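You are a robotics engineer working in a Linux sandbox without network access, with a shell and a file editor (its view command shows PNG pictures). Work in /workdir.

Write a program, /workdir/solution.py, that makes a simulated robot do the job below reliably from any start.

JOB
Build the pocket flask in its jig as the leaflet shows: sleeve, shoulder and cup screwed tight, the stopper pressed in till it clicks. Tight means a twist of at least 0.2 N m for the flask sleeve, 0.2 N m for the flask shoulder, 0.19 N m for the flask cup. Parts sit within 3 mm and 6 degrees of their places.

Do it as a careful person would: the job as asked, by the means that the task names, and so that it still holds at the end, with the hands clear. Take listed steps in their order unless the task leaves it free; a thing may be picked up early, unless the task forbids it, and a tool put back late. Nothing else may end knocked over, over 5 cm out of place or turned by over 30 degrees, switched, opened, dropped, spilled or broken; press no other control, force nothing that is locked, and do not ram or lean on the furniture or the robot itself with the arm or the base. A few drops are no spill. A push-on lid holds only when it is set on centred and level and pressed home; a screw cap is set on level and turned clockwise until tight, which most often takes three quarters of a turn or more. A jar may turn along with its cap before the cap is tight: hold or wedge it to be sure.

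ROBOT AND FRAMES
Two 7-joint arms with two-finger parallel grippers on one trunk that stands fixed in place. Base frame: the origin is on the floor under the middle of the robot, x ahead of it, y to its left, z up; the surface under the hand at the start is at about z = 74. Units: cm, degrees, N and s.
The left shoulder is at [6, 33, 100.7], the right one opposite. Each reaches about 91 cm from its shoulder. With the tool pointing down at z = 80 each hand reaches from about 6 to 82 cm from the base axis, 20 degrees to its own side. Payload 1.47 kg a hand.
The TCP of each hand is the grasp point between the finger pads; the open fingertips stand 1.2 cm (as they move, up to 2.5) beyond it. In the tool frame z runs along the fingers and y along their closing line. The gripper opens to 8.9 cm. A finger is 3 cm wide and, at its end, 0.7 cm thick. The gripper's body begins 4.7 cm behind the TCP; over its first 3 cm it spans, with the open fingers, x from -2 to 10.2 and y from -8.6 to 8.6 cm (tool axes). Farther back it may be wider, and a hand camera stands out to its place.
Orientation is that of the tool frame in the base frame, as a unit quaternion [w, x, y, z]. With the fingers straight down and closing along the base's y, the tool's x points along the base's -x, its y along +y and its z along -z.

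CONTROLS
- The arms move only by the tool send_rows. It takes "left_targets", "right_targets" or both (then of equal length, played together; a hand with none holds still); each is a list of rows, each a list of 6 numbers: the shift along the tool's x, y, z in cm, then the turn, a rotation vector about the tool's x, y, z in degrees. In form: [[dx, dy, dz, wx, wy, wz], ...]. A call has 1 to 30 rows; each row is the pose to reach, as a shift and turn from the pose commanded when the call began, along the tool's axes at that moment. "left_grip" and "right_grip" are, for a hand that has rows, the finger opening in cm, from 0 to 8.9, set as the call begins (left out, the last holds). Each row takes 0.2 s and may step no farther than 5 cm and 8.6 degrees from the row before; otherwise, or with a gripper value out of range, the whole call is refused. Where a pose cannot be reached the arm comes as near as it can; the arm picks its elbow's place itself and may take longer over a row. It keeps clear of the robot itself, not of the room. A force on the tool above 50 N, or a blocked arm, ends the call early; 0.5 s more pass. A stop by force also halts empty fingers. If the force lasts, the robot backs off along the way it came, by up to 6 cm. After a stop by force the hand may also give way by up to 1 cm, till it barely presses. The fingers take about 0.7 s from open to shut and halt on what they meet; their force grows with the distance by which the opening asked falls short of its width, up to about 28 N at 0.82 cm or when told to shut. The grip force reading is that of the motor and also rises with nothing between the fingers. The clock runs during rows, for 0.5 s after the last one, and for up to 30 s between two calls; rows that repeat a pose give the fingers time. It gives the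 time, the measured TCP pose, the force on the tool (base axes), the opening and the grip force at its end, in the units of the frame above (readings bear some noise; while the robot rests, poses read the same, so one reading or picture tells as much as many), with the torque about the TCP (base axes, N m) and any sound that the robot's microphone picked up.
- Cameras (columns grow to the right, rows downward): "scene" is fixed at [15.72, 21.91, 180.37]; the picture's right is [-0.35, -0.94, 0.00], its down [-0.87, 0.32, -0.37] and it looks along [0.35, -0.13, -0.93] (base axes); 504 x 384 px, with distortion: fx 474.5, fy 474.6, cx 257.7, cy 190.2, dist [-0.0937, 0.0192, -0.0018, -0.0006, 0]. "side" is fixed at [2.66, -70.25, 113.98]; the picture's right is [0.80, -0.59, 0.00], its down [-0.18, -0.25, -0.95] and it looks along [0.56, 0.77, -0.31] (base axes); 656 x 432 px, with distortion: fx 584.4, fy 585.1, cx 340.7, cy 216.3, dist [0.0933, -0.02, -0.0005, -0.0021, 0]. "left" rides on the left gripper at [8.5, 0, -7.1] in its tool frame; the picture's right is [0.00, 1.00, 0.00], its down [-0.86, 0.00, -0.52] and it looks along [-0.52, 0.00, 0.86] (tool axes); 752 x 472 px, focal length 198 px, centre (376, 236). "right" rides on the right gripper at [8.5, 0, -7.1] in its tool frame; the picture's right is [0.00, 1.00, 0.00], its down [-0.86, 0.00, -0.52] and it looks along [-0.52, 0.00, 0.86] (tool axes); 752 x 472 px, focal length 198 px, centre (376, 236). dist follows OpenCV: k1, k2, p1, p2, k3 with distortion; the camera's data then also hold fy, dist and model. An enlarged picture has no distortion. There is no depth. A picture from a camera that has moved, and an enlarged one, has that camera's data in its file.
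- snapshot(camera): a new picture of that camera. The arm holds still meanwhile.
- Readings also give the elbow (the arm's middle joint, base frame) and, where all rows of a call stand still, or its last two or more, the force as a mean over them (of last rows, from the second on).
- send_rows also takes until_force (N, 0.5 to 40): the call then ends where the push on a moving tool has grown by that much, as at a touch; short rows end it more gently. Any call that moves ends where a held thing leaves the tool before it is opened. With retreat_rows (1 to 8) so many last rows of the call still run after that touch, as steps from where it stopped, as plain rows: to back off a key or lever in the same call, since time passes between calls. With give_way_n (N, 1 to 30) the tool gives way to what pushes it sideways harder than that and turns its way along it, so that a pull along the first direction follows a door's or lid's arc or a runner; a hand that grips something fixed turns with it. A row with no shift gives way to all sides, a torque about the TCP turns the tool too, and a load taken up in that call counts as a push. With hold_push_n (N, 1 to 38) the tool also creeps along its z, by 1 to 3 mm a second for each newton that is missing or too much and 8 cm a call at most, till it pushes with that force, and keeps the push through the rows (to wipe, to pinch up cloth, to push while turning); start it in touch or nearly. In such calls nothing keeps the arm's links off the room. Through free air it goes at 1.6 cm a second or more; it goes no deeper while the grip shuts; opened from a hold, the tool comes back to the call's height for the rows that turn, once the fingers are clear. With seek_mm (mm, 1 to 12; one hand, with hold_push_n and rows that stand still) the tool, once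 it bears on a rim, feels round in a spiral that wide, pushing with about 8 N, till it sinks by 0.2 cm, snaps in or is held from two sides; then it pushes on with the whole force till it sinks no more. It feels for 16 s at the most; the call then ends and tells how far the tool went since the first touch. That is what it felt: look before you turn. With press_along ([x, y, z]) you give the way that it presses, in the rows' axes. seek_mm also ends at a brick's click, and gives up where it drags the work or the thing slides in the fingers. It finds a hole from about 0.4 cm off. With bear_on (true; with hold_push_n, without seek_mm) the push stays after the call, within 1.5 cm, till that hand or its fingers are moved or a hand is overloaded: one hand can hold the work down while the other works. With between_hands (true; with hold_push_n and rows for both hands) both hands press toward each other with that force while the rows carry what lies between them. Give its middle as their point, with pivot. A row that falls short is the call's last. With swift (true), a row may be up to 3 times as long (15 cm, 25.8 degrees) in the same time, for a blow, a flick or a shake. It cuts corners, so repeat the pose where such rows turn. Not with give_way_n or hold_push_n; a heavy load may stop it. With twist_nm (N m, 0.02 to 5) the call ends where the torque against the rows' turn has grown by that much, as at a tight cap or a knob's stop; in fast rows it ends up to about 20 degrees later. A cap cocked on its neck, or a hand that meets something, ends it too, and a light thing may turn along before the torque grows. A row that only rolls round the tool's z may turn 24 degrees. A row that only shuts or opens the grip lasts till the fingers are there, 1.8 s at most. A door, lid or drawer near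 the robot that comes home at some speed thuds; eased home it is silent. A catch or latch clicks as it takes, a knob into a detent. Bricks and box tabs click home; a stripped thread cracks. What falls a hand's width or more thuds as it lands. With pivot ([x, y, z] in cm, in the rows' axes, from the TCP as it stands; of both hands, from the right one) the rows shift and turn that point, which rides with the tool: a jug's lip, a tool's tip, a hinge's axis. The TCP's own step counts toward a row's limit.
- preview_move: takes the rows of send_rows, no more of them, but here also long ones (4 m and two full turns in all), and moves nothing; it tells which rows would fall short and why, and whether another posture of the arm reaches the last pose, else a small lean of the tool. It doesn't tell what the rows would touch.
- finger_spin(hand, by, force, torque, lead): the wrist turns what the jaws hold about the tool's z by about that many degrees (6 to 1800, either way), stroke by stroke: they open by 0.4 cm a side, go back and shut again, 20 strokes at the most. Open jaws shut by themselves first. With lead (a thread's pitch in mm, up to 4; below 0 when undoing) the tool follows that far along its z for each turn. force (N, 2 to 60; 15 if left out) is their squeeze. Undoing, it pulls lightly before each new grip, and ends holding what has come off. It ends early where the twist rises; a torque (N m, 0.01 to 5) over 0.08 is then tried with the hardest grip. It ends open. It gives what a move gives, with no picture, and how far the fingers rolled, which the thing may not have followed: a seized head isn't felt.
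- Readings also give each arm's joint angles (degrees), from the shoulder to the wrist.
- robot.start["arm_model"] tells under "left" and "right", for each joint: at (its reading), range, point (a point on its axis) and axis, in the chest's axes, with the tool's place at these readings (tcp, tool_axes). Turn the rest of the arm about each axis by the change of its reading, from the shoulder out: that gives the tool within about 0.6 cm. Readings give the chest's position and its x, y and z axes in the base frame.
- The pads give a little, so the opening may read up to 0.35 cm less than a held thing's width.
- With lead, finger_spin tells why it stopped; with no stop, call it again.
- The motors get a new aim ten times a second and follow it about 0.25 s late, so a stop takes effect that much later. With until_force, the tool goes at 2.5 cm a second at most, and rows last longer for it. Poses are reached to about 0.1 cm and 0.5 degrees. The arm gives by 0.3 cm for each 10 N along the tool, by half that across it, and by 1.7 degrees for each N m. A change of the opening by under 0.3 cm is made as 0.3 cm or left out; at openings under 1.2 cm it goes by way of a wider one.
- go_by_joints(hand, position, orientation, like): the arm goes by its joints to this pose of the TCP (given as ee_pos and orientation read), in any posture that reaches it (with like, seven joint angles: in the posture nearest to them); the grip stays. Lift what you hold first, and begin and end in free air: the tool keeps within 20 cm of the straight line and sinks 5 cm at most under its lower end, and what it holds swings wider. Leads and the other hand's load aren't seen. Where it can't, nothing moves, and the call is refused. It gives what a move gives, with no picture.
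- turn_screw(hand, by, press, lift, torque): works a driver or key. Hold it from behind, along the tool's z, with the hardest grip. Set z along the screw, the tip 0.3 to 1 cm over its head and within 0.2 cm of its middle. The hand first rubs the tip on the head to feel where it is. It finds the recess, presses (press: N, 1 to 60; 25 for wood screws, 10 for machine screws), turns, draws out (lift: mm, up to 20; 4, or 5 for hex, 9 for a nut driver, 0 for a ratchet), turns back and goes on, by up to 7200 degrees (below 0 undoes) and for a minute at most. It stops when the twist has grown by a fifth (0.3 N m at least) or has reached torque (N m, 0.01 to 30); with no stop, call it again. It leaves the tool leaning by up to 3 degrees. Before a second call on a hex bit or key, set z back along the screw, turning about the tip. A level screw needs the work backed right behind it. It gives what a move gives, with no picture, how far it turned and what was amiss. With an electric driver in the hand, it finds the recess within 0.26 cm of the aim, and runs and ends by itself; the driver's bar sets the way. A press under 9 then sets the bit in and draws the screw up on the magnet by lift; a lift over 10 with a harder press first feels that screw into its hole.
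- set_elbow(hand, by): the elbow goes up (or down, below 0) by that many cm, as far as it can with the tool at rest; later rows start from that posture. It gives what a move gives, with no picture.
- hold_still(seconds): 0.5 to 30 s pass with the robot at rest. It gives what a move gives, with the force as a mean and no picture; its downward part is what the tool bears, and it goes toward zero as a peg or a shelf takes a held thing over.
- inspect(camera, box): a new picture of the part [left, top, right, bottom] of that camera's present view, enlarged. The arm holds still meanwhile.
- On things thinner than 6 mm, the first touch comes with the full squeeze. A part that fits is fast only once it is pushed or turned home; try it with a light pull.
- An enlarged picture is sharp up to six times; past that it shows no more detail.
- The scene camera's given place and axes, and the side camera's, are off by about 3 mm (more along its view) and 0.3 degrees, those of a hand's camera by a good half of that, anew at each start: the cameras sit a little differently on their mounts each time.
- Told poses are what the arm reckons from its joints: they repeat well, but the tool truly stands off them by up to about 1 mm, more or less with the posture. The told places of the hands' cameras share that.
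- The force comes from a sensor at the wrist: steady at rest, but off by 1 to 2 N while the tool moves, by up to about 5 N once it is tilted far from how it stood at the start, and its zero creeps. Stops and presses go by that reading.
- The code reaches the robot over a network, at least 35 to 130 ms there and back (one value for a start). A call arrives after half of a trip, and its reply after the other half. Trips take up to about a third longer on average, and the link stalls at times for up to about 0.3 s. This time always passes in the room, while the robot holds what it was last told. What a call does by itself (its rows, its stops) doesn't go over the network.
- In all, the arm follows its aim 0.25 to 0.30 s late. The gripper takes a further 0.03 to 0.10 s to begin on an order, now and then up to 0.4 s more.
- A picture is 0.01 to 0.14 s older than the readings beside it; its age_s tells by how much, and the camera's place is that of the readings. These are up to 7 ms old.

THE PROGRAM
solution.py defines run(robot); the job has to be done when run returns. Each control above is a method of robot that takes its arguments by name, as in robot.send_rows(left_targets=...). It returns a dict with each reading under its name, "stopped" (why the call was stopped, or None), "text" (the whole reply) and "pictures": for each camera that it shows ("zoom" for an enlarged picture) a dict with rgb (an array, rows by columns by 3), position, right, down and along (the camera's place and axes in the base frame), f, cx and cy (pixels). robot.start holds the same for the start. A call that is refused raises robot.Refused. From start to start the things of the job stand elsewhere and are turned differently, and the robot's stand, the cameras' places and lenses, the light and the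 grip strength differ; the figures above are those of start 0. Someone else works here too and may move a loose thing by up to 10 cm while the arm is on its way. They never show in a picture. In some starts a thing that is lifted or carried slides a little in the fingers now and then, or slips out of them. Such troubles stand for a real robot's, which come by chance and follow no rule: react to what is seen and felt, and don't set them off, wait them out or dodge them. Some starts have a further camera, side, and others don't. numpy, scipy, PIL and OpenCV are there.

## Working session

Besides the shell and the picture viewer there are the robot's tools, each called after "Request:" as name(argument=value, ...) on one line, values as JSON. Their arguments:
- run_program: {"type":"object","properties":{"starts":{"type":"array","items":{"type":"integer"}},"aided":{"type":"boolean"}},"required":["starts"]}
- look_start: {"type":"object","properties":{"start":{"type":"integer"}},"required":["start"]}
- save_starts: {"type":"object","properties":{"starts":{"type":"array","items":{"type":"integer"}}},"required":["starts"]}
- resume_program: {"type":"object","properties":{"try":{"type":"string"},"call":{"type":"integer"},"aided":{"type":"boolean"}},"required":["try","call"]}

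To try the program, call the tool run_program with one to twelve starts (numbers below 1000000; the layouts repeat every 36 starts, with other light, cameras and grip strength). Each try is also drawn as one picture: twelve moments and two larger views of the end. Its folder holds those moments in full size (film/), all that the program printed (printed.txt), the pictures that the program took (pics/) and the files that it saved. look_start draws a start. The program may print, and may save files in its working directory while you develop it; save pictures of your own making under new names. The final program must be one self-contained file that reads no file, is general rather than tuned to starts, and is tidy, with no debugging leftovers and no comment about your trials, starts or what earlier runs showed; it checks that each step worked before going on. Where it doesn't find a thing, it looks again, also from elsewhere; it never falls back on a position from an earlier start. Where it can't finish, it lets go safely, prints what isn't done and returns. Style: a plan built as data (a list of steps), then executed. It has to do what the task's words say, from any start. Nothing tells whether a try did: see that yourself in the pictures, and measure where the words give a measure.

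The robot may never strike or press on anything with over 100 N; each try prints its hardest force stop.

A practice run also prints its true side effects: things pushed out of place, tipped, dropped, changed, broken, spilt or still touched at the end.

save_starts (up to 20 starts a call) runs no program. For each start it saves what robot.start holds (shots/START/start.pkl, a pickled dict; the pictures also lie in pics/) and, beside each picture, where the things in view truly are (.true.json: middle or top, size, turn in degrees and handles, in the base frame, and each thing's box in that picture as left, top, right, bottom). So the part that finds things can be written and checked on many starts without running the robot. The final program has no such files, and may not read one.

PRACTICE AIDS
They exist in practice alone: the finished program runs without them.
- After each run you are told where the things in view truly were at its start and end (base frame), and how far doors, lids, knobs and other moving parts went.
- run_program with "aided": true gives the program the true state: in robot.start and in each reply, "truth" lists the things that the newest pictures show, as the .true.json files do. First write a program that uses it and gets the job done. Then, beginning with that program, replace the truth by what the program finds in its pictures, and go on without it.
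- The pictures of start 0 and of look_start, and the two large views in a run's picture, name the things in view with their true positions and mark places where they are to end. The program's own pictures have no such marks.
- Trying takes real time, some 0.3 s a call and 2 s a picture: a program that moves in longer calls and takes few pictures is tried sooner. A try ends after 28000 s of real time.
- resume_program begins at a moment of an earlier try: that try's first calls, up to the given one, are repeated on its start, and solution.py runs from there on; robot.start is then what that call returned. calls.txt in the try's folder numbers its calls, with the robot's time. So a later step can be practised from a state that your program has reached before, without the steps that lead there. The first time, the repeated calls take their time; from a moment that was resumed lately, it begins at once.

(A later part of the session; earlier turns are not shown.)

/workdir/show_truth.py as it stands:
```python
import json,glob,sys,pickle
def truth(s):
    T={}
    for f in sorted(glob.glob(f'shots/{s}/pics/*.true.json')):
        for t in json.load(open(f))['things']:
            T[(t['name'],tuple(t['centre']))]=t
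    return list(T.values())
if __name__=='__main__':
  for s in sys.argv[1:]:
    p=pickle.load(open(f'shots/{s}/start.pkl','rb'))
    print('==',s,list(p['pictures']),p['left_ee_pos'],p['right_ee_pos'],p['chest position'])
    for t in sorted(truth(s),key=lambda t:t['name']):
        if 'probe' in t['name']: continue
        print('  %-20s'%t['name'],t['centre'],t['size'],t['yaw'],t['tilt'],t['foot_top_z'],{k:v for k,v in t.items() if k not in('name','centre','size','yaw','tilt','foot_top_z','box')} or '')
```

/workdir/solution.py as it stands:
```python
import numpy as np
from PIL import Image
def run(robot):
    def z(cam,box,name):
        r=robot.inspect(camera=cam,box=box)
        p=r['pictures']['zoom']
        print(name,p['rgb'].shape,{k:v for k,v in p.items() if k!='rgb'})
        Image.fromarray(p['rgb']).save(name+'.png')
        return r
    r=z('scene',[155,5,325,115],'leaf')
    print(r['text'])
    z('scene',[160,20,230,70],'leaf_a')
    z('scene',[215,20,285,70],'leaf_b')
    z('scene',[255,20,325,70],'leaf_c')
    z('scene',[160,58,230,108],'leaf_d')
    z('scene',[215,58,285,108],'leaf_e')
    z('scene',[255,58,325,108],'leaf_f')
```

View /workdir/m.png

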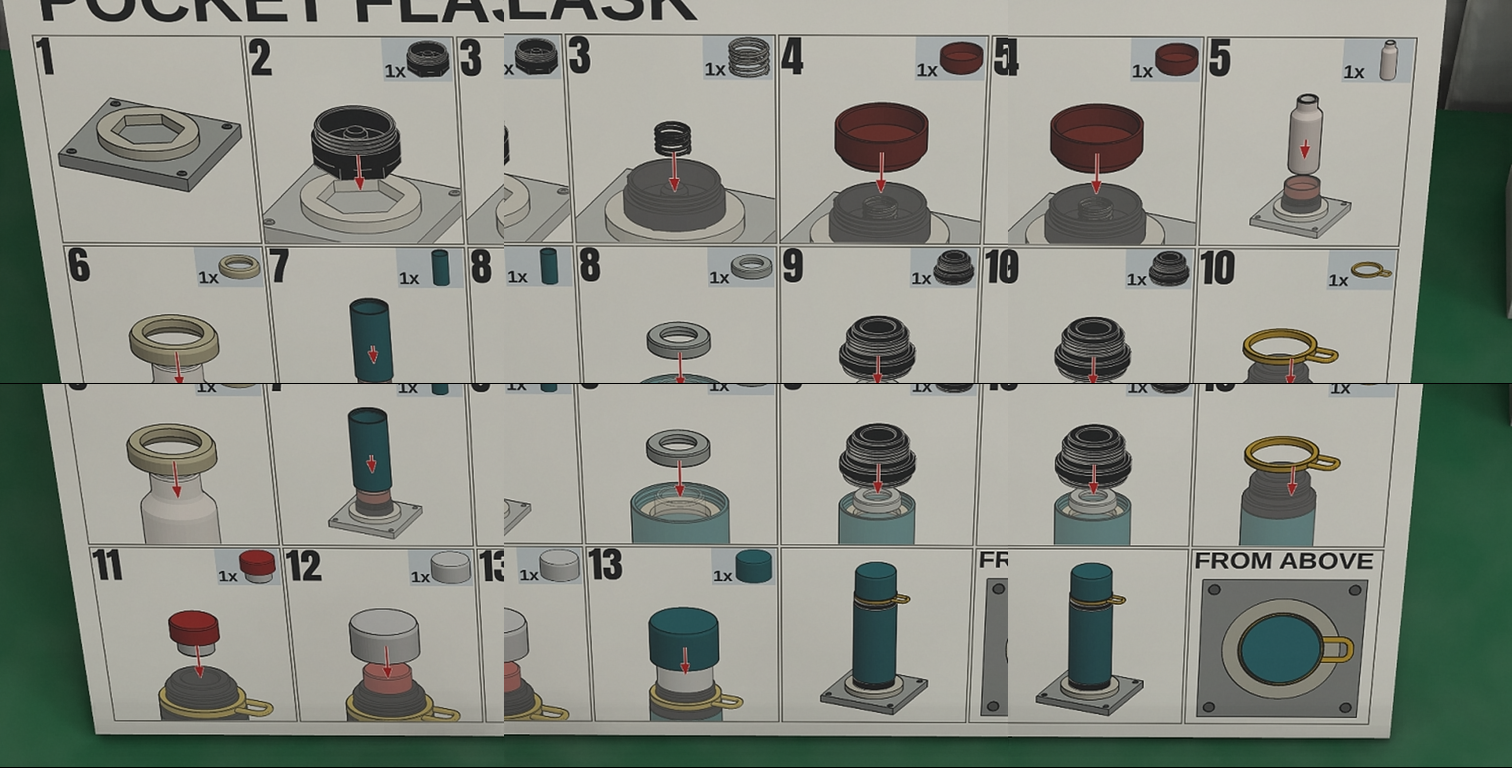

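```bash
cd /workdir; python3 - <<'E'
from show_truth import *
import numpy as np
from collections import defaultdict
D=defaultdict(list)
for s in range(36):
    p=pickle.load(open(f'shots/{s}/start.pkl','rb'))
    T={t['name']:t for t in truth(s)}
    r=T.get('carrying ring',{}).get('centre')
    print(s,'side' in p['pictures'],'ring',r,T.get('carrying ring',{}).get('yaw'),'sleeve',T['flask sleeve']['centre'][:2],T['flask sleeve']['yaw'],T['flask sleeve']['tilt'],'n',len([k for k in T if 'probe' not in k]), 'scene',p['pictures']['scene']['position'],p['pictures']['scene']['f'],p['pictures']['left']['f'])
    for k,t in T.items():
        D[k].append(t['centre']+[t['tilt']]+t['size']+([t['centre'][0]-r[0],t['centre'][1]-r[1]] if r else [0,0]))
np.set_printoptions(suppress=True,linewidth=200)
for k,v in D.items():
    v=np.array(v); print(k,len(v),'\n  ',v.min(0),'\n  ',v.max(0))
E
```

```text
0 True ring [62.5, -15.6, 76.3] -90.0 sleeve [59.3, 38.9] -173.0 90 n 12 scene [ 15.72  21.91 180.37] 474.5 198.3
1 True ring [72.5, -20.6, 76.3] -90.0 sleeve [53.5, 5.2] -175.0 90 n 12 scene [ 34.52  20.78 176.73] 400.3 198.3
2 True ring [72.5, -30.6, 76.3] -90.0 sleeve [76.9, 21.1] -33.0 90 n 12 scene [ 40.46   0.76 182.24] 404.4 198.3
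3 True ring [57.5, -25.6, 76.3] -90.0 sleeve [44.1, 28.5] -7.0 90 n 14 scene [ 31.02   2.45 179.46] 383.7 198.3
4 True ring [57.5, -25.6, 76.3] -90.0 sleeve [61.6, 22.7] 128.0 90 n 13 scene [ 77.37   5.49 176.3 ] 395.0 198.3
5 True ring [62.5, -20.6, 76.3] -90.0 sleeve [42.8, 13.5] -46.0 90 n 12 scene [ 14.19  -6.05 210.25] 474.5 198.3
6 True ring [67.5, -10.6, 76.3] -90.0 sleeve [70.7, 38.7] -8.0 90 n 12 scene [ 36.81  28.98 178.12] 379.5 198.3
7 True ring [62.5, -10.6, 76.3] -90.0 sleeve [59.9, 45.9] 95.0 90 n 13 scene [ 31.11  46.55 178.6 ] 418.4 198.3
8 True ring [67.5, -10.6, 76.3] -90.0 sleeve [59.8, 38.1] 168.0 90 n 12 scene [ 36.06  -3.13 182.81] 452.3 198.3
9 True ring [62.5, -20.6, 76.3] -90.0 sleeve [42.7, 31.2] 88.0 90 n 12 scene [ 62.15  16.15 176.25] 418.3 198.3
10 True ring [62.5, -10.6, 76.3] -90.0 sleeve [43.3, 48.0] -58.0 90 n 12 scene [  0.88  18.37 203.48] 474.5 198.3
11 True ring [57.5, -20.6, 76.3] -90.0 sleeve [46.9, 34.5] -36.0 90 n 13 scene [  5.89 -12.26 206.3 ] 474.5 198.3
12 True ring [57.5, -20.6, 76.3] -90.0 sleeve [48.1, 40.7] 50.0 90 n 13 scene [ 29.57   3.12 180.68] 373.0 198.3
13 True ring [57.5, -20.6, 76.3] -90.0 sleeve [50.7, 30.4] 19.0 90 n 14 scene [ 12.36 -12.89 172.8 ] 418.9 198.3
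14 True ring [72.5, -15.6, 76.3] -90.0 sleeve [60.0, 42.5] -177.0 90 n 12 scene [ 34.1  -14.39 174.33] 474.5 198.3
15 True ring [72.5, -25.6, 76.3] -90.0 sleeve [75.8, 25.6] 29.0 90 n 12 scene [ 64.51   5.83 176.02] 378.4 198.3
16 True ring [72.5, -15.6, 76.3] -90.0 sleeve [67.8, 35.7] -46.0 90 n 12 scene [ 44.43  15.76 177.68] 374.7 198.3
17 True ring [62.4, -25.5, 76.3] -90.0 sleeve [41.0, 24.3] 58.0 90 n 12 scene [ 58.86  29.5  175.76] 387.1 198.3
18 True ring [72.5, -20.6, 76.3] -90.0 sleeve [73.1, 40.8] 53.0 90 n 12 scene [ 45.43  -1.58 182.34] 366.0 198.3
19 True ring [72.5, -15.5, 76.3] -90.0 sleeve [78.6, 43.7] -144.0 90 n 12 scene [ 43.97  30.93 177.34] 376.3 198.3
20 True ring [67.5, -25.6, 76.3] -90.0 sleeve [42.4, 25.2] -56.0 90 n 13 scene [ 16.81  -7.22 174.49] 390.8 198.3
21 True ring [62.5, -20.6, 76.3] -90.0 sleeve [55.9, 26.7] 35.0 90 n 12 scene [ 33.89 -19.89 174.34] 416.2 198.3
22 True ring [67.5, -15.6, 76.3] -90.0 sleeve [74.2, 16.5] 38.0 90 n 12 scene [ 30.45  21.73 176.37] 402.8 198.3
23 True ring [72.5, -25.6, 76.3] -90.0 sleeve [72.8, 31.5] 83.0 90 n 12 scene [ 46.36  16.33 181.56] 382.4 198.3
24 True ring [72.5, -30.6, 76.3] -90.0 sleeve [68.8, 29.3] -119.0 90 n 12 scene [ 28.56 -34.03 186.53] 441.7 198.3
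25 True ring [72.5, -25.6, 76.3] -90.0 sleeve [59.6, 14.5] -147.0 90 n 12 scene [ 45.56 -27.06 169.68] 430.2 198.3
26 True ring [67.5, -20.6, 76.3] -90.0 sleeve [61.2, 35.8] -123.0 90 n 12 scene [ 39.95  35.71 174.92] 345.0 198.3
27 True ring [67.5, -25.6, 76.3] -90.0 sleeve [71.5, 32.8] -16.0 90 n 12 scene [ 31.91  -8.56 184.51] 401.1 198.3
28 True ring [62.5, -25.6, 76.3] -90.0 sleeve [48.3, 36.8] 11.0 90 n 12 scene [ 31.22  10.95 181.69] 361.5 198.3
29 True ring [72.5, -25.6, 76.3] -90.0 sleeve [48.1, 20.5] 152.0 90 n 12 scene [ 43.62 -11.28 175.14] 421.9 198.3
30 True ring [62.5, -10.6, 76.3] -90.0 sleeve [54.1, 33.0] -169.0 90 n 12 scene [ 67.98  -3.52 172.77] 422.1 198.3
31 True ring [62.5, -30.6, 76.3] -90.0 sleeve [69.2, 10.0] -75.0 90 n 12 scene [ 16.68  13.98 210.88] 474.5 198.3
32 True ring [62.5, -20.5, 76.3] -90.0 sleeve [60.4, 48.1] 56.0 90 n 12 scene [ 66.39   5.56 185.29] 399.0 198.3
33 True ring [72.5, -25.6, 76.3] -90.0 sleeve [61.1, 30.1] 44.0 90 n 12 scene [ 42.86  -6.9  176.59] 344.6 198.3
34 True ring [62.5, -25.6, 76.3] -90.0 sleeve [41.6, 12.4] -65.0 90 n 12 scene [ 35.36   4.06 178.34] 385.5 198.3
35 True ring [57.5, -20.6, 76.3] -90.0 sleeve [39.7, 36.6] -5.0 90 n 12 scene [ 49.57  -2.29 215.49] 432.3 198.3
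flask foot 36 
   [ 34.5 -14.3  75.6   0.    5.8   5.8   3.2 -25.5   9.2] 
   [82.9 47.  75.6  0.   5.8  5.8  3.2 10.4 67.6]
foot spring 36 
   [ 35.7 -43.   74.8   0.    2.1   2.    1.6 -26.8 -17.5] 
   [85.6 19.7 75.6  0.   2.1  2.   1.6 13.1 30.3]
liner cushion 36 
   [ 35.1 -10.4  75.1   0.    5.2   5.2   2.2 -25.9  12.9] 
   [78.3 49.5 75.2  3.   5.2  5.2  2.2 10.1 62.9]
slim glass liner 36 
   [ 39.7 -11.6  76.3   0.    4.6   4.6  12.5 -24.    5.6] 
   [80.2 50.5 80.2 90.   4.6  4.6 12.5 12.7 61.1]
spacer ring 36 
   [ 34.7   2.3  74.6   0.    5.2   5.2   1.2 -27.8  20.7] 
   [74.9 56.4 74.6  0.   5.2  5.2  1.2  7.4 67. ]
neck seal 36 
   [ 33.8 -28.7  74.4   0.    3.7   3.7   0.9 -28.1 -10.9] 
   [82.9 38.4 74.4  0.   3.7  3.7  0.9 10.4 53.8]
carrying ring 36 
   [ 57.5 -30.6  76.3   0.    7.9   5.8   0.6   0.    0. ] 
   [ 72.5 -10.6  76.3   2.    7.9   5.8   0.6   0.    0. ]
inner beaker 36 
   [ 31.3 -32.8  75.3   0.    4.5   4.5   2.6 -27.3 -12.2] 
   [81.3 17.  75.3  0.   4.5  4.5  2.6 13.8 42.6]
flask sleeve 36 
   [ 39.7   5.2  76.9  90.    5.9   5.9  13.4 -25.1  25.8] 
   [78.6 48.1 77.  90.   5.9  5.9 13.4  6.7 68.6]
flask shoulder 36 
   [ 34.7 -39.7  76.    0.    5.8   5.8   4.  -25.1 -14.1] 
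   [79.  25.4 76.   0.   5.8  5.8  4.  11.5 41. ]
flask stopper 36 
   [ 41.3 -42.2  75.3   0.    3.2   3.2   2.6 -22.  -16.9] 
   [77.6 17.2 75.3  0.   3.2  3.2  2.6 12.5 37.8]
flask cup 36 
   [ 31.8 -37.4  76.    0.    5.6   5.6   4.  -26.3 -14. ] 
   [86.6 11.1 76.   0.   5.6  5.6  4.  14.1 30. ]
temperature probe 28 
   [ 40.7 -57.6  74.7  90.    1.5   1.5   9.8 -20.8 -27. ] 
   [ 59.7 -36.4  74.7  90.    1.5   1.5   9.8  -8.7 -25.8]
test flask 7 
   [ 59.5 -55.   83.9   0.    5.8   5.8  18.6   2.  -29.4] 
   [ 69.5 -40.   83.9   0.    5.8   5.8  18.6   2.  -29.4]
leaflet 2 
   [81.8  1.9 87.3  0.  42.  19.3 26.5 24.3 22.5] 
   [82.1  8.3 87.3  0.  42.  19.3 26.5 24.6 33.9]
```

Request:
look_start(start=2)

```text
time_s: 0.0
left_ee_pos: [44.21, 13.49, 101.17]
left_orientation: [-0.001, 0.0, 1.0, 0.001]
left_force: [0.0, 0.0, 0.0]
left_torque: [0.0, 0.0, 0.0]
left_gripper_width: 8.88
left_grip_force: 0.2
left_joint angles: [40.4, -9.4, -12.4, 119.4, -2.1, 69.9, -151.2]
left_elbow: [7.01, 33.71, 130.4]
right_ee_pos: [44.3, -32.89, 98.67]
right_orientation: [-0.001, 0.001, 1.0, 0.0]
right_force: [0.0, 0.0, 0.0]
right_torque: [0.0, 0.0, 0.0]
right_gripper_width: 8.88
right_grip_force: 0.0
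right_joint angles: [72.0, -38.9, -58.4, 129.3, -33.4, 76.3, -150.7]
right_elbow: [5.21, -49.81, 125.18]
chest position: [0.01, 0.01, 100.69]
chest axes: [[1.0, -0.0002, 0.0], [0.0002, 1.0, 0.0], [0.0, 0.0, 1.0]]
pictures: runs/004_start2/pics/000_scene.png, runs/004_start2/pics/000_right.png, runs/004_start2/pics/000_left.png, runs/004_start2/pics/000_side.png
```

```bash
cd /workdir; python3 - <<'E'
from show_truth import *
for s in range(36):
    T={t['name']:t for t in truth(s)}
    print(s,[(k,t['centre'],t['tilt'],t['yaw'],t['foot_top_z']) for k,t in T.items() if (t['tilt']!=0 and k not in('flask sleeve','temperature probe')) or (k=='foot spring' and t['centre'][2]>74.9)])
E
```

```text
0 []
1 []
2 []
3 []
4 []
5 []
6 []
7 []
8 []
9 []
10 []
11 []
12 []
13 []
14 [('liner cushion', [77.2, 20.0, 75.2], 3, -173.0, [73.9, 76.5])]
15 []
16 []
17 [('carrying ring', [62.4, -25.5, 76.3], 2, -90.0, [75.8, 76.7])]
18 []
19 []
20 []
21 [('foot spring', [58.9, -10.2, 75.6], 0, 60.0, [74.8, 76.4])]
22 []
23 []
24 []
25 []
26 []
27 []
28 []
29 [('slim glass liner', [58.3, 14.9, 76.3], 90, 95.0, [73.1, 79.5])]
30 []
31 []
32 []
33 [('slim glass liner', [73.1, 5.6, 76.8], 84, -146.0, [73.0, 80.5])]
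34 []
35 [('foot spring', [54.0, -12.5, 75.6], 0, -160.0, [74.8, 76.4])]
```

View /workdir/runs/004_start2/pics/000_side.png

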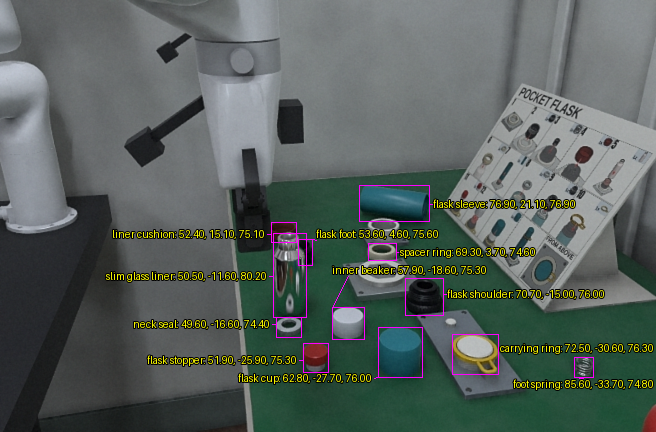

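```bash
cd /workdir; python3 - <<'E'
from PIL import Image
W=Image.new('RGB',(656*3,432*2))
for i,s in enumerate([14,17,21,29,33,35]):
    im=Image.open(f'/workdir/shots/{s}/pics/000_side.png'); print(im.size)
    W.paste(im,(656*(i%3),432*(i//3)))
W.save('/workdir/m.png')
W=Image.new('RGB',(504*3,384*2))
for i,s in enumerate([14,17,21,29,33,35]):
    im=Image.open(f'/workdir/shots/{s}/pics/000_scene.png'); print(im.size)
    W.paste(im,(504*(i%3),384*(i//3)))
W.save('/workdir/m2.png')
E
```

```text
(656, 432)
(656, 432)
(656, 432)
(656, 432)
(656, 432)
(656, 432)
(504, 384)
(504, 384)
(504, 384)
(504, 384)
(504, 384)
(504, 384)
```

View /workdir/m.png

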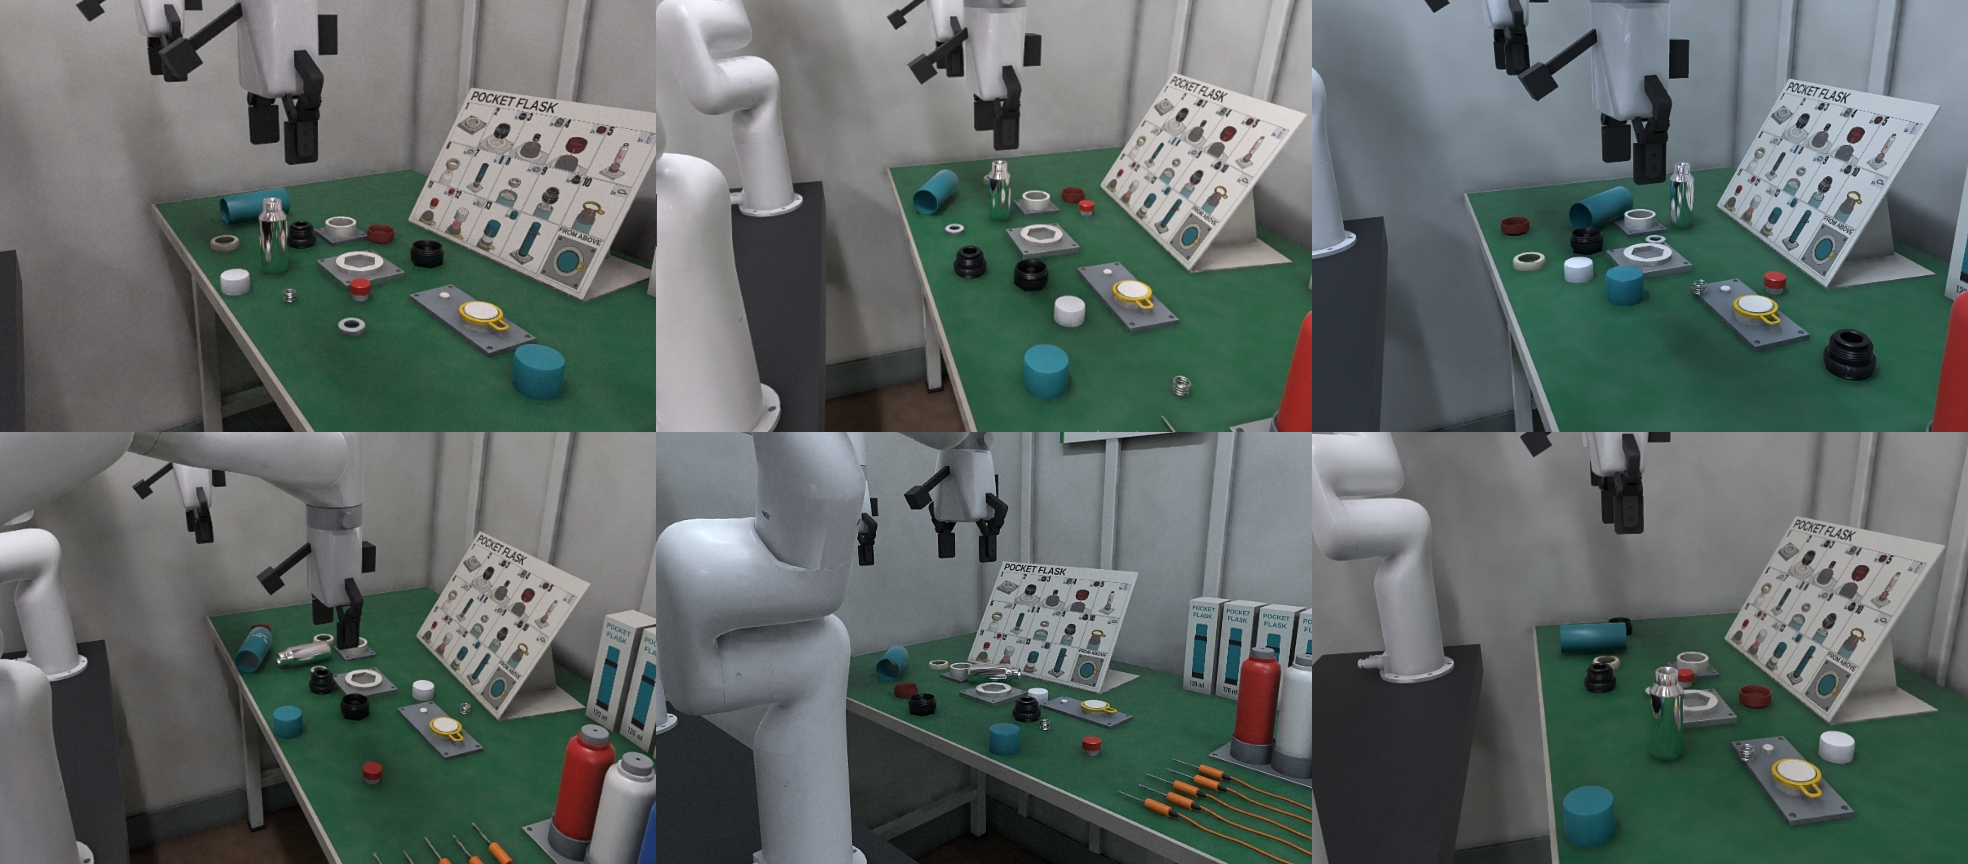

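View /workdir/m2.png

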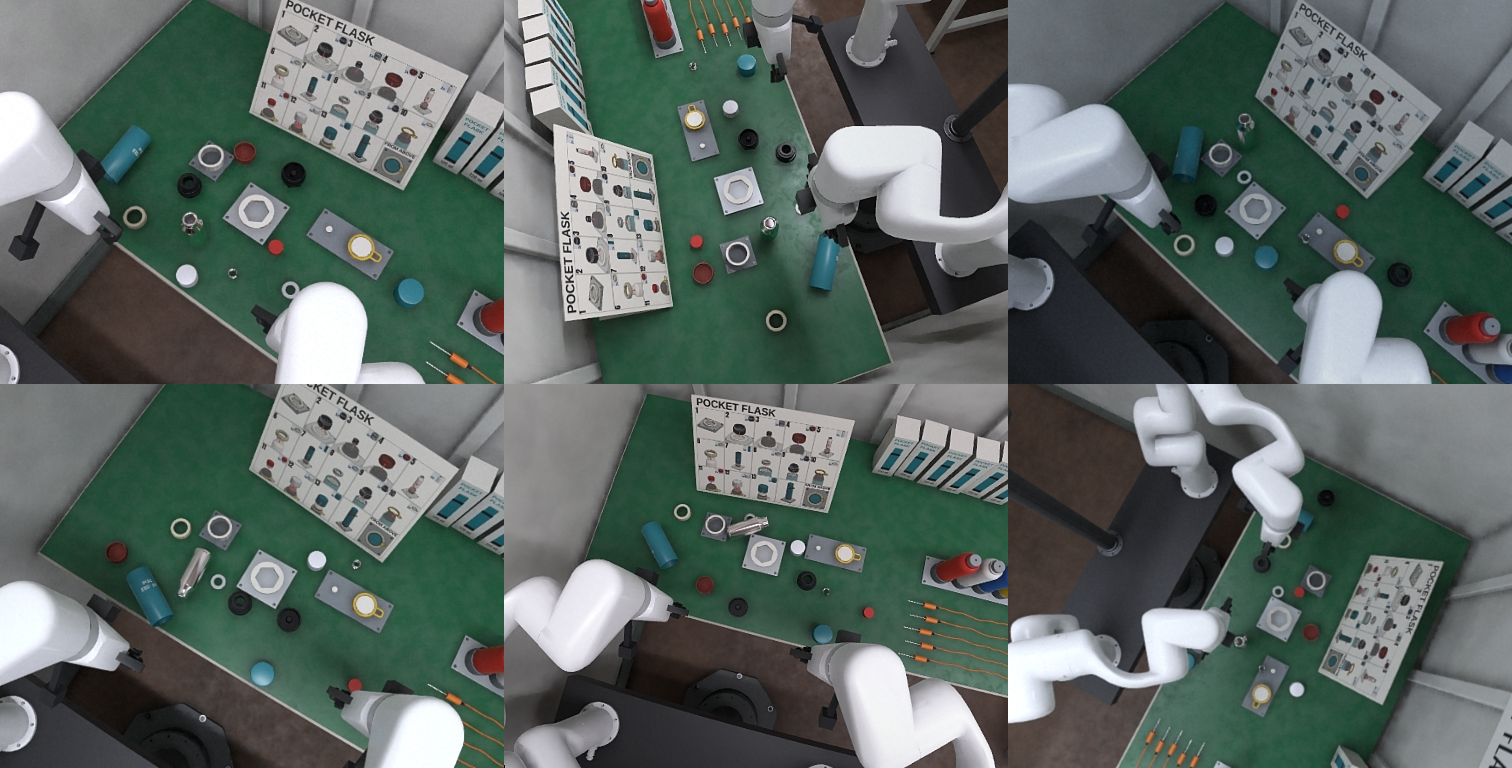

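```bash
mkdir -p /workdir/dev; cd /workdir; cat > dev/kin.py <<'E'
import numpy as np, pickle
from scipy.spatial.transform import Rotation as Rot
class Kin:
    def __init__(s,m,chest=(0,0,100.7)):
        s.at=np.radians(m['at']); s.rng=np.radians(m['range']); s.pt=np.array(m['point'])+chest
        s.ax=np.array(m['axis']); s.ax/=np.linalg.norm(s.ax,axis=1)[:,None]
        s.tcp=np.array(m['tcp'])+chest; s.R0=np.array(m['tool_axes']).T
    def fk(s,q):
        R=np.eye(3); t=np.zeros(3); P=[];A=[]
        for i in range(7):
            P.append(R@s.pt[i]+t); A.append(R@s.ax[i])
            Ri=Rot.from_rotvec(s.ax[i]*(q[i]-s.at[i])).as_matrix()
            t=t+R@(s.pt[i]-Ri@s.pt[i]); R=R@Ri
        return R@s.tcp+t,R@s.R0,np.array(P),np.array(A)
    def ik(s,p,R,q,it=60):
        q=q.copy()
        for _ in range(it):
            p1,R1,P,A=s.fk(q)
            e=np.r_[p-p1,20*Rot.from_matrix(R@R1.T).as_rotvec()]
            if np.linalg.norm(e)<0.02: break
            J=np.vstack([np.cross(A,p1-P).T,20*A.T])
            dq=J.T@np.linalg.solve(J@J.T+1.0*np.eye(6),e)
            dq*=min(1,0.25/np.abs(dq).max())
            q=np.clip(q+dq,s.rng[:,0],s.rng[:,1])
        return q,np.linalg.norm(e)
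def down(yaw):
    return Rot.from_euler('z',yaw,degrees=True).as_matrix()@np.diag([-1.,1,-1])
if __name__=='__main__':
    np.set_printoptions(precision=1,suppress=True,linewidth=200)
    st=pickle.load(open('shots/0/start.pkl','rb'))
    for side in('left','right'):
        k=Kin(st['arm_model'][side])
        p,R,P,A=k.fk(np.zeros(7)); print(side,'zero',p,'\n',P,'\n',A.round(2))
        sg=1 if side=='left' else -1
        for z in(76,90,100,110):
            for y in (33,):
                q=k.at.copy()
                for x in np.arange(45,95,0.5):
                    q,e=k.ik(np.array([x,sg*y,z]),down(0),q)
                    if e>0.05: break
                print(z,y,'max x',x-0.5,np.degrees(q))
        for xy in[(55,0),(70,0),(70,-10),(70,10),(40,40),(40,-10),(40,-40),(78,40),(78,-35)]:
            q=k.at.copy(); q,e=k.ik(np.array([*xy,95]),down(0),q,200); print(xy,np.degrees(q),round(e,2))
E
python3 dev/kin.py
```

```text
left zero [ -4.1  33.  188.9] 
 [[  6.   33.  100.7]
 [  6.   33.  100.7]
 [  6.   33.  130. ]
 [ 11.3  33.  130. ]
 [  3.5  33.  164.3]
 [  3.5  33.  164.3]
 [ -4.1  33.  174. ]] 
 [[ 0.  0. -1.]
 [-0.  1.  0.]
 [-0.  0. -1.]
 [-0.  1.  0.]
 [-0.  0. -1.]
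 [-0.  1.  0.]
 [-0.  0. -1.]]
76 33 max x 44.5 [ -12.    10.    11.3  145.7   -4.8   24.5 -175. ]
90 33 max x 46.5 [  36.9   -7.8  -36.3  135.6   -6.    50.9 -175. ]
100 33 max x 49.0 [  36.5   -9.5  -34.3  119.9   -5.7   68.1 -175. ]
110 33 max x 48.5 [  34.8  -10.8  -31.   104.9   -5.6   84.4 -175. ]
(55, 0) [  43.1   24.6  -11.4   87.7    5.1   68.2 -149.2] 0.0
(70, 0) [  27.2   65.3    0.3   19.5   -0.3   93.5 -152.7] 1.74
(70, -10) [  33.9   67.1    0.3   18.6   -0.2   89.  -146. ] 5.27
(70, 10) [  27.9   49.7  -18.1   48.    13.8   83.9 -165.5] 0.0
(40, 40) [  29.9  -29.1  -37.4  141.5  -19.2   63.6 -175. ] 0.02
(40, -10) [  50.3   15.7    1.5   99.9   -0.5   64.4 -128. ] 0.0
(40, -40) [  65.    64.6    0.3   24.9   -0.3   81.  -114.9] 7.23
(78, 40) [  -7.    67.4   11.2   16.   -10.4   95.1 -175. ] 3.42
(78, -35) [  43.3   72.9    0.2   16.7   -0.2   71.6 -136.6] 21.55
right zero [ -4.1 -33.  188.9] 
 [[  6.  -33.  100.7]
 [  6.  -33.  100.7]
 [  6.  -33.  130. ]
 [ 11.2 -33.  130. ]
 [  3.5 -33.  164.2]
 [  3.5 -33.  164.2]
 [ -4.1 -33.  173.9]] 
 [[ 0.  0.  1.]
 [ 0.  1.  0.]
 [-0.  0.  1.]
 [ 0.  1. -0.]
 [-0.  0.  1.]
 [ 0.  1. -0.]
 [-0. -0.  1.]]
76 33 max x 78.5 [ 175.   -79.2 -165.4   24.9  -14.8   76.  -175. ]
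90 33 max x 76.5 [ 173.4  -69.6 -144.2   22.2  -33.3   91.9 -173.8]
100 33 max x 73.5 [ 173.3  -60.1 -145.7   22.3  -29.8  100.7 -174.1]
110 33 max x 68.5 [ 172.4  -50.3 -144.2   22.4  -28.8  110.5 -173.8]
(55, 0) [  74.    35.1  -54.2   86.4   29.1   73.5 -163.6] 0.0
(70, 0) [  27.3   58.2   -0.2   32.6    0.2   87.3 -152.8] 1.69
(70, -10) [  38.6   55.6  -46.5   46.4   36.8   88.7 -173.1] 0.0
(70, 10) [  34.    61.3   -0.3   29.3    0.2   84.4 -146.2] 5.35
(40, 40) [  65.    63.4   -0.1   26.8    0.1   81.8 -115. ] 7.62
(40, -10) [  87.3  -16.   -49.9  130.4  -14.    60.9 -134.5] 0.0
(40, -40) [  59.3  -49.4  -58.1  139.1  -41.4   76.7 -155.5] 0.0
(78, 40) [  45.4   68.8   -0.    26.1    0.    61.3 -134.6] 23.58
(78, -35) [  -3.5   60.3    7.4   28.9   -6.4   89.4 -175. ] 2.65
```

```bash
cd /workdir; cat > dev/base0.py <<'E'
import numpy as np, pickle, cv2
from PIL import Image
from scipy.spatial.transform import Rotation as Rot
np.set_printoptions(precision=3,suppress=True,linewidth=200)
def down(yaw): return Rot.from_euler('z',yaw,degrees=True).as_matrix()@np.diag([-1.,1,-1])
def rv(R): return Rot.from_matrix(R).as_rotvec(degrees=True)
def rot(v): return Rot.from_rotvec(v,degrees=True).as_matrix()
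LOG=[]
def log(*a):
    with open('log.txt','a') as f: print(*a,file=f)
class Bot:
    def __init__(s,robot):
        s.r=robot; s.last=robot.start
    def pose(s,h):
        w,x,y,z=s.last[h+'_orientation']
        return np.array(s.last[h+'_ee_pos']),Rot.from_quat([x,y,z,w]).as_matrix()
    def call(s,name,**k):
        r=getattr(s.r,name)(**k)
        if 'left_ee_pos' in r: s.last=r
        return r
    def goto(s,h,p,R,grip=None,step=4.5,astep=8,hold=1,**k):
        while True:
            p0,R0=s.pose(h)
            d=R0.T@(np.array(p)-p0); w=rv(R0.T@R)
            n=max(1,int(np.ceil(max(np.linalg.norm(d)/step,np.linalg.norm(w)/astep))))
            rows=[list(np.r_[d,w]*(i+1)/n) for i in range(min(n,28))]
            rows+= [rows[-1]]*hold
            kk=dict(k); kk[h+'_targets']=[[float(v) for v in r] for r in rows]
            if grip is not None: kk[h+'_grip']=grip
            r=s.call('send_rows',**kk)
            if n<=28 or r['stopped']: return r
    def err(s,h,p,R):
        p0,R0=s.pose(h); return np.r_[p0-p,rv(R0@R.T)]
    def zoom(s,cam,pic,X,rad,name,minw=125):
        d=np.array(X)-pic['position']; z=d@pic['along']
        u=pic['cx']+pic['f']*(d@pic['right'])/z; v=pic['cy']+pic['f']*(d@pic['down'])/z
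        hh=max(minw*0.314,pic['f']*rad/z); hw=hh*752/472
        u=np.clip(u,hw,752-hw); v=np.clip(v,hh,472-hh)
        r=s.r.inspect(camera=cam,box=[int(u-hw),int(v-hh),int(u+hw),int(v+hh)])
        z=r['pictures']['zoom']; pickle.dump(z,open(name+'.pkl','wb')); Image.fromarray(z['rgb']).save(name+'.png')
        return z
    def cam(s,h):
        p,R=s.pose(h)
        return dict(position=p+R@np.array([8.5,0,-7.1]),right=R[:,1],down=R@np.array([-.856,0,-.517]),along=R@np.array([-.517,0,.856]),f=198.3,cx=376,cy=236)
E
cat dev/base0.py - > solution.py <<'E'
def run(robot):
    b=Bot(robot)
    h='right'
    p=np.array([47,-20,90.]);R=down(-20)
    r=b.goto(h,p,R); print(r['text']); print(list(r), list(r['pictures'])); print(b.err(h,p,R))
    for i in range(3):
        r=b.goto(h,p,R); print('again',r['time_s'],b.err(h,p,R))
    for d in (0.02,0.02,0.05,0.05,0.1,-0.05,-0.05,-0.1):
        p0,_=b.pose(h)
        r=b.call('send_rows',right_targets=[[d,0,0,0,0,0]]*2); print(d,b.pose(h)[0]-p0,r['time_s'])
    r=b.call('preview_move',right_targets=[[-50,0,0,0,0,0]]); print(r['text'])
    for w in (8.9,7,6,5,4,3,2,1,0):
        p=np.array([50,-20,78.]); b.goto(h,p,R,grip=w,hold=3)
        r=b.goto(h,[50,-20,74],R,step=0.2,until_force=2,hold=0)
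        print(w,r['stopped'],r['right_ee_pos'],r['right_force'],r['right_gripper_width'],r['right_grip_force'],r['time_s'])
        if w==8.9: print(r['text'])
        r=b.call('send_rows',right_targets=[[0,0,0,0,0,0]]*3); print('   zero',r['right_ee_pos'],r['right_force'])
        r=b.call('send_rows',right_targets=[[0,0,-1,0,0,0]]*3); print('   up1',r['right_ee_pos'],r['right_force'])
    b.goto(h,[50,-20,90],R,grip=8.9)
E
```

```text
(no output)
```

Request:
run_program(starts=[5], aided=true)

```text
start 5: the program ran to its end; ended at 73 s after 50 calls; force stops 0; side effects: none; picture: runs/005_start5/film.png
truly, at the start (base frame, cm): flask foot middle [54.0, -9.8, 75.6], turned -118.0 degrees; foot spring middle [43.2, 0.8, 74.8], turned -127.0 degrees; liner cushion middle [68.8, 9.2, 75.1], turned -134.0 degrees; slim glass liner middle [66.0, -3.0, 80.2], turned 99.0 degrees; spacer ring middle [43.6, 25.5, 74.6], turned 97.0 degrees; neck seal middle [69.9, -18.4, 74.4], turned 30.0 degrees; carrying ring middle [62.5, -20.6, 76.3], turned -90.0 degrees; inner beaker middle [44.7, -30.6, 75.3], turned 13.0 degrees; flask sleeve middle [42.8, 13.5, 76.9], turned -46.0 degrees; flask shoulder middle [41.2, -11.4, 76.0], turned -97.0 degrees; flask stopper middle [55.6, 17.2, 75.3], turned 172.0 degrees; flask cup middle [65.1, -32.4, 76.0], turned -132.0 degrees; temperature probe middle [37.7, -46.4, 74.7], turned 0.0 degrees; temperature probe middle [45.7, -46.4, 74.7], turned 0.0 degrees; temperature probe middle [41.7, -47.6, 74.7], turned 0.0 degrees; temperature probe middle [49.7, -47.6, 74.7], turned 0.0 degrees
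truly, at the end (base frame, cm): flask foot middle [54.0, -9.8, 75.6], turned -118.0 degrees; foot spring middle [43.2, 0.8, 74.8], turned -127.0 degrees; liner cushion middle [68.8, 9.2, 75.1], turned -134.0 degrees; slim glass liner middle [66.0, -3.0, 80.2], turned 99.0 degrees; spacer ring middle [43.6, 25.5, 74.6], turned 97.0 degrees; neck seal middle [69.9, -18.4, 74.4], turned 30.0 degrees; carrying ring middle [62.5, -20.6, 76.3], turned -90.0 degrees; inner beaker middle [44.7, -30.6, 75.3], turned 13.0 degrees; flask sleeve middle [42.8, 13.5, 76.9], turned -46.0 degrees; flask shoulder middle [41.2, -11.4, 76.0], turned -97.0 degrees; flask stopper middle [55.6, 17.2, 75.3], turned 172.0 degrees; flask cup middle [65.1, -32.4, 76.0], turned -132.0 degrees; temperature probe middle [53.7, -46.4, 74.7], turned 0.0 degrees; temperature probe middle [45.7, -46.4, 74.7], turned 0.0 degrees; temperature probe middle [49.7, -47.6, 74.7], turned 0.0 degrees; test flask middle [64.5, -50.0, 83.9], turned -90.0 degrees
 row 13 (right hand): the force on the tool changed by as much as was asked; the commanded pose now lies on the row's line, as far along as the tool got [50.01, -19.95, 75.93] [-0.4, 0.0, 0.6] 7.0 0.5 25.4
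   zero [50.01, -19.95, 75.93] [-0.2, 0.4, 0.3]
   up1 [50.0, -20.03, 76.89] [-0.3, -0.2, 0.1]
6 stopped in row 12 (right hand): the force on the tool changed by as much as was asked; the commanded pose now lies on the row's line, as far along as the tool got [50.04, -20.02, 76.15] [-0.3, -0.1, 0.4] 6.0 0.0 32.0
   zero [50.04, -20.0, 76.15] [-0.3, -0.4, 0.4]
   up1 [50.03, -19.98, 77.15] [0.2, 0.1, 0.7]
5 stopped in row 11 (right hand): the force on the tool changed by as much as was asked; the commanded pose now lies on the row's line, as far along as the tool got [50.06, -19.98, 76.32] [-0.4, 0.2, 0.3] 5.0 0.0 38.5
   zero [50.05, -19.98, 76.32] [-0.4, -0.2, 0.5]
   up1 [49.96, -19.99, 77.28] [-0.2, 0.1, -0.2]
4 stopped in row 10 (right hand): the force on the tool changed by as much as was asked; the commanded pose now lies on the row's line, as far along as the tool got [50.03, -20.01, 76.44] [-0.1, 0.0, -0.2] 4.0 0.1 44.7
   zero [50.03, -20.01, 76.44] [-0.3, -0.3, 0.0]
   up1 [49.97, -20.04, 77.39] [0.1, -0.2, 0.3]
3 stopped in row 10 (right hand): the force on the tool changed by as much as was asked; the commanded pose now lies on the row's line, as far along as the tool got [50.02, -19.94, 76.52] [0.1, -0.4, 0.6] 3.0 0.0 51.0
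   zero [50.01, -19.93, 76.52] [-0.2, 0.0, 0.6]
   up1 [50.02, -19.94, 77.55] [-0.1, 0.0, -0.2]
2 stopped in row 9 (right hand): the force on the tool changed by as much as was asked; the commanded pose now lies on the row's line, as far along as the tool got [50.06, -20.02, 76.54] [-0.2, 0.0, 0.5] 2.0 0.2 57.2
   zero [50.05, -20.02, 76.54] [-0.2, 0.0, 0.6]
   up1 [50.02, -20.05, 77.55] [-0.5, -0.1, 0.1]
1 stopped in row 10 (right hand): the force on the tool changed by as much as was asked; the commanded pose now lies on the row's line, as far along as the tool got [49.99, -19.96, 76.53] [-0.3, 0.0, 0.7] 1.0 0.0 63.4
   zero [50.0, -19.98, 76.53] [-0.3, -0.1, 0.2]
   up1 [49.97, -19.98, 77.5] [-0.1, -0.2, 0.1]
0 stopped in row 10 (right hand): the force on the tool changed by as much as was asked; the commanded pose now lies on the row's line, as far along as the tool got [49.98, -20.0, 76.48] [0.0, -0.1, 0.2] 0.0 22.8 69.7
   zero [49.98, -19.98, 76.48] [-0.4, -0.3, 0.1]
   up1 [49.93, -19.99, 77.48] [-0.3, -0.2, -0.1]
```

```bash
cd /workdir; head -c 4200 runs/005_start5/printed.txt; ls runs/005_start5/pics | wc -l; head -8 runs/005_start5/calls.txt | cut -c1-300
```

```text
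time_s: 1.8
left_ee_pos: [43.39, 16.06, 101.76]
left_orientation: [0.0, 0.0, 1.0, 0.0]
left_force: [0.1, 0.1, 0.0]
left_torque: [-0.01, 0.02, 0.0]
left_gripper_width: 8.88
left_grip_force: 0.0
left_joint angles: [39.6, -13.3, -13.8, 122.2, -3.3, 70.8, -152.8]
left_elbow: [5.4, 35.11, 130.4]
right_ee_pos: [47.01, -20.01, 90.02]
right_orientation: [-0.001, 0.175, 0.985, -0.001]
right_force: [0.0, -0.1, 0.1]
right_torque: [0.01, -0.01, 0.0]
right_gripper_width: 8.88
right_grip_force: 0.0
right_joint angles: [90.6, -8.3, -71.7, 131.3, -10.1, 51.9, -134.5]
right_elbow: [11.01, -35.6, 129.91]
right joints allow a turn about the tool's z of: [310.0, -70.0]
chest position: [-0.01, 0.0, 100.71]
chest axes: [[1.0, 0.0, 0.0], [0.0, 1.0, -0.0001], [0.0, 0.0001, 1.0]]
['stopped', 'text', 'time_s', 'left_ee_pos', 'left_orientation', 'left_force', 'left_torque', 'left_gripper_width', 'left_grip_force', 'left_joint angles', 'left_elbow', 'right_ee_pos', 'right_orientation', 'right_force', 'right_torque', 'right_gripper_width', 'right_grip_force', 'right_joint angles', 'right_elbow', "right joints allow a turn about the tool's z of", 'chest position', 'chest axes', 'truth', 'pictures'] []
[ 0.01  -0.01   0.02  -0.093  0.133 -0.149]
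again 2.8 [-0.01  -0.02   0.    -0.113  0.02  -0.036]
again 4.0 [ 0.01   0.02  -0.05   0.133  0.093  0.19 ]
again 5.0 [0.01  0.04  0.    0.133 0.093 0.19 ]
0.02 [0. 0. 0.] 5.9
0.02 [0. 0. 0.] 6.9
0.05 [-0.11  0.01  0.  ] 7.9
0.05 [ 0.   -0.01  0.  ] 8.9
0.1 [-0.14  0.12  0.01] 9.9
-0.05 [ 0.01 -0.01  0.  ] 10.8
-0.05 [ 0.1  -0.07  0.01] 11.8
-0.1 [ 0.11 -0.01  0.  ] 12.8
right hand would fall short: row 1 (row 1: the arm is stretched; short by 18.1 cm and 0.0 degrees; no clear posture reaches the last pose from here)
8.9 stopped in row 16 (right hand): the force on the tool changed by as much as was asked; the commanded pose now lies on the row's line, as far along as the tool got [50.0, -20.01, 75.26] [-0.2, 0.0, 0.4] 8.88 0.2 18.5
time_s: 18.5
left_ee_pos: [43.38, 16.04, 101.77]
left_orientation: [0.0, 0.0, 1.0, 0.0]
left_force: [-0.1, -0.2, -0.1]
left_torque: [0.03, 0.0, 0.0]
left_gripper_width: 8.88
left_grip_force: 0.2
left_joint angles: [39.6, -13.3, -13.8, 122.2, -3.3, 70.8, -152.8]
left_elbow: [5.4, 35.11, 130.4]
right_ee_pos: [50.0, -20.01, 75.26]
right_orientation: [0.002, 0.174, 0.985, 0.0]
right_force: [-0.2, 0.0, 0.4]
right_torque: [-0.03, 0.0, -0.01]
right_gripper_width: 8.88
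right_grip_force: 0.2
right_joint angles: [58.1, 27.0, -40.1, 129.7, 32.3, 33.0, -166.7]
right_elbow: [17.81, -20.41, 125.01]
right joints allow a turn about the tool's z of: [360.0, -70.0]
chest position: [-0.01, -0.01, 100.71]
chest axes: [[1.0, 0.0, 0.0], [0.0, 1.0, 0.0], [0.0, 0.0, 1.0]]
stopped in row 16 (right hand): the force on the tool changed by as much as was asked; the commanded pose now lies on the row's line, as far along as the tool got
   zero [50.01, -20.02, 75.26] [-0.3, -0.1, 0.1]
   up1 [49.95, -20.04, 76.21] [-0.1, 0.1, 0.0]
7 stopped in row 13 (right hand): the force on the tool changed by as much as was asked; the commanded pose now lies on the row's line, as far along as the tool got [50.01, -19.95, 75.93] [-0.4, 0.0, 0.6] 7.0 0.5 25.4
   zero [50.01, -19.95, 75.93] [-0.2, 0.4, 0.3]
   up1 [50.0, -20.03, 76.89] [-0.3, -0.2, 0.1]
6 stopped in row 12 (right hand): the force on the tool changed by as much as was asked; the commanded pose now lies on the row's line, as far along as the tool got [50.04, -20.02, 76.15] [-0.3, -0.1, 0.4] 6.0 0.0 32.0
   zero [50.04, -20.0, 76.15] [-0.3, -0.4, 0.4]
   up1 [50.03, -19.98, 77.15] [0.2, 0.1, 0.7]
5 stopped in row 11 (right hand): the force on the tool changed by as much as was asked; the commanded pose now lies on the row's line, as far along as the tool got [50.06, -19.98, 76.32] [-0.4, 0.2, 0.3] 5.0 0.0 38.5
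   zero [50.05, -19.98, 76.32] [-0.4, -0.2, 0.5]
   up1 [49.96, -19.99, 77.28] [-0.2, 0.1, -0.2]
4 stopped in row 10 (right hand): the force on the tool changed by as much as was asked; the commanded pose now lies on the row's line, as far along as the tool got [50.03, -20.01, 76.44] [-0.1, 0.0, -0.2] 4.0 0.1 44.7
   zero [50.03, -20.01, 76.44] [-0.3, -0.3, 8
1 1.8 s send_rows
2 2.8 s send_rows
3 4.0 s send_rows
4 5.0 s send_rows
5 5.9 s send_rows
6 6.9 s send_rows
7 7.9 s send_rows
8 8.9 s send_rows
```

```bash
cd /workdir; cat dev/base0.py - > solution.py <<'E'
def run(robot):
    b=Bot(robot)
    T={t['name']:t for t in robot.start['truth']}
    T['jig']=dict(centre=[56.3,3.4,75.5],size=[11,11,1])
    T['stand']=dict(centre=[61,19,75.5],size=[8,8,1])
    T['peg']=dict(centre=[62.5,-11,75.5],size=[4,4,1])
    for name,t in T.items():
        if 'probe' in name or name in('leaflet','test flask'): continue
        c=np.array(t['centre']); nm=name.split()[-1] if 'ring' not in name.split() else name.split()[0]
        h='left' if c[1]>2 else 'right'
        o='right' if h=='left' else 'left'
        sg=1 if h=='left' else -1
        if abs(b.pose(o)[0][1])<33: b.goto(o,[40,-sg*38,102],down(-sg*30))
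        R=down(sg*20)
        rad=max(t['size'])*0.72
        for k,(off,z) in enumerate([(0.,90.5),(-13,90.5)]):
            cp=np.array([c[0],c[1],0])-R@np.array([off,0,0])
            p=cp-R@np.array([8.5,0,0]); p[2]=z
            b.goto(h,p,R)
            b.zoom(h,b.cam(h),c,rad,f'{nm}_{k}')
        sc=robot.start['pictures']['side']
        d=c-sc['position']; z=d@sc['along']; x=d@sc['right']/z; y=d@sc['down']/z; r2=x*x+y*y; s=1+sc['dist'][0]*r2+sc['dist'][1]*r2*r2
        u=sc['cx']+sc['f']*x*s; v=sc['cy']+sc['f']*y*s; hh=max(36,sc['f']*rad/z); hw=hh*656/432
        u=np.clip(u,hw,656-hw); v=np.clip(v,hh,432-hh)
        z=robot.inspect(camera='side',box=[int(u-hw),int(v-hh),int(u+hw),int(v+hh)])['pictures']['zoom']
        pickle.dump(z,open(nm+'_2.pkl','wb')); Image.fromarray(z['rgb']).save(nm+'_2.png')
E
```

```text
(no output)
```

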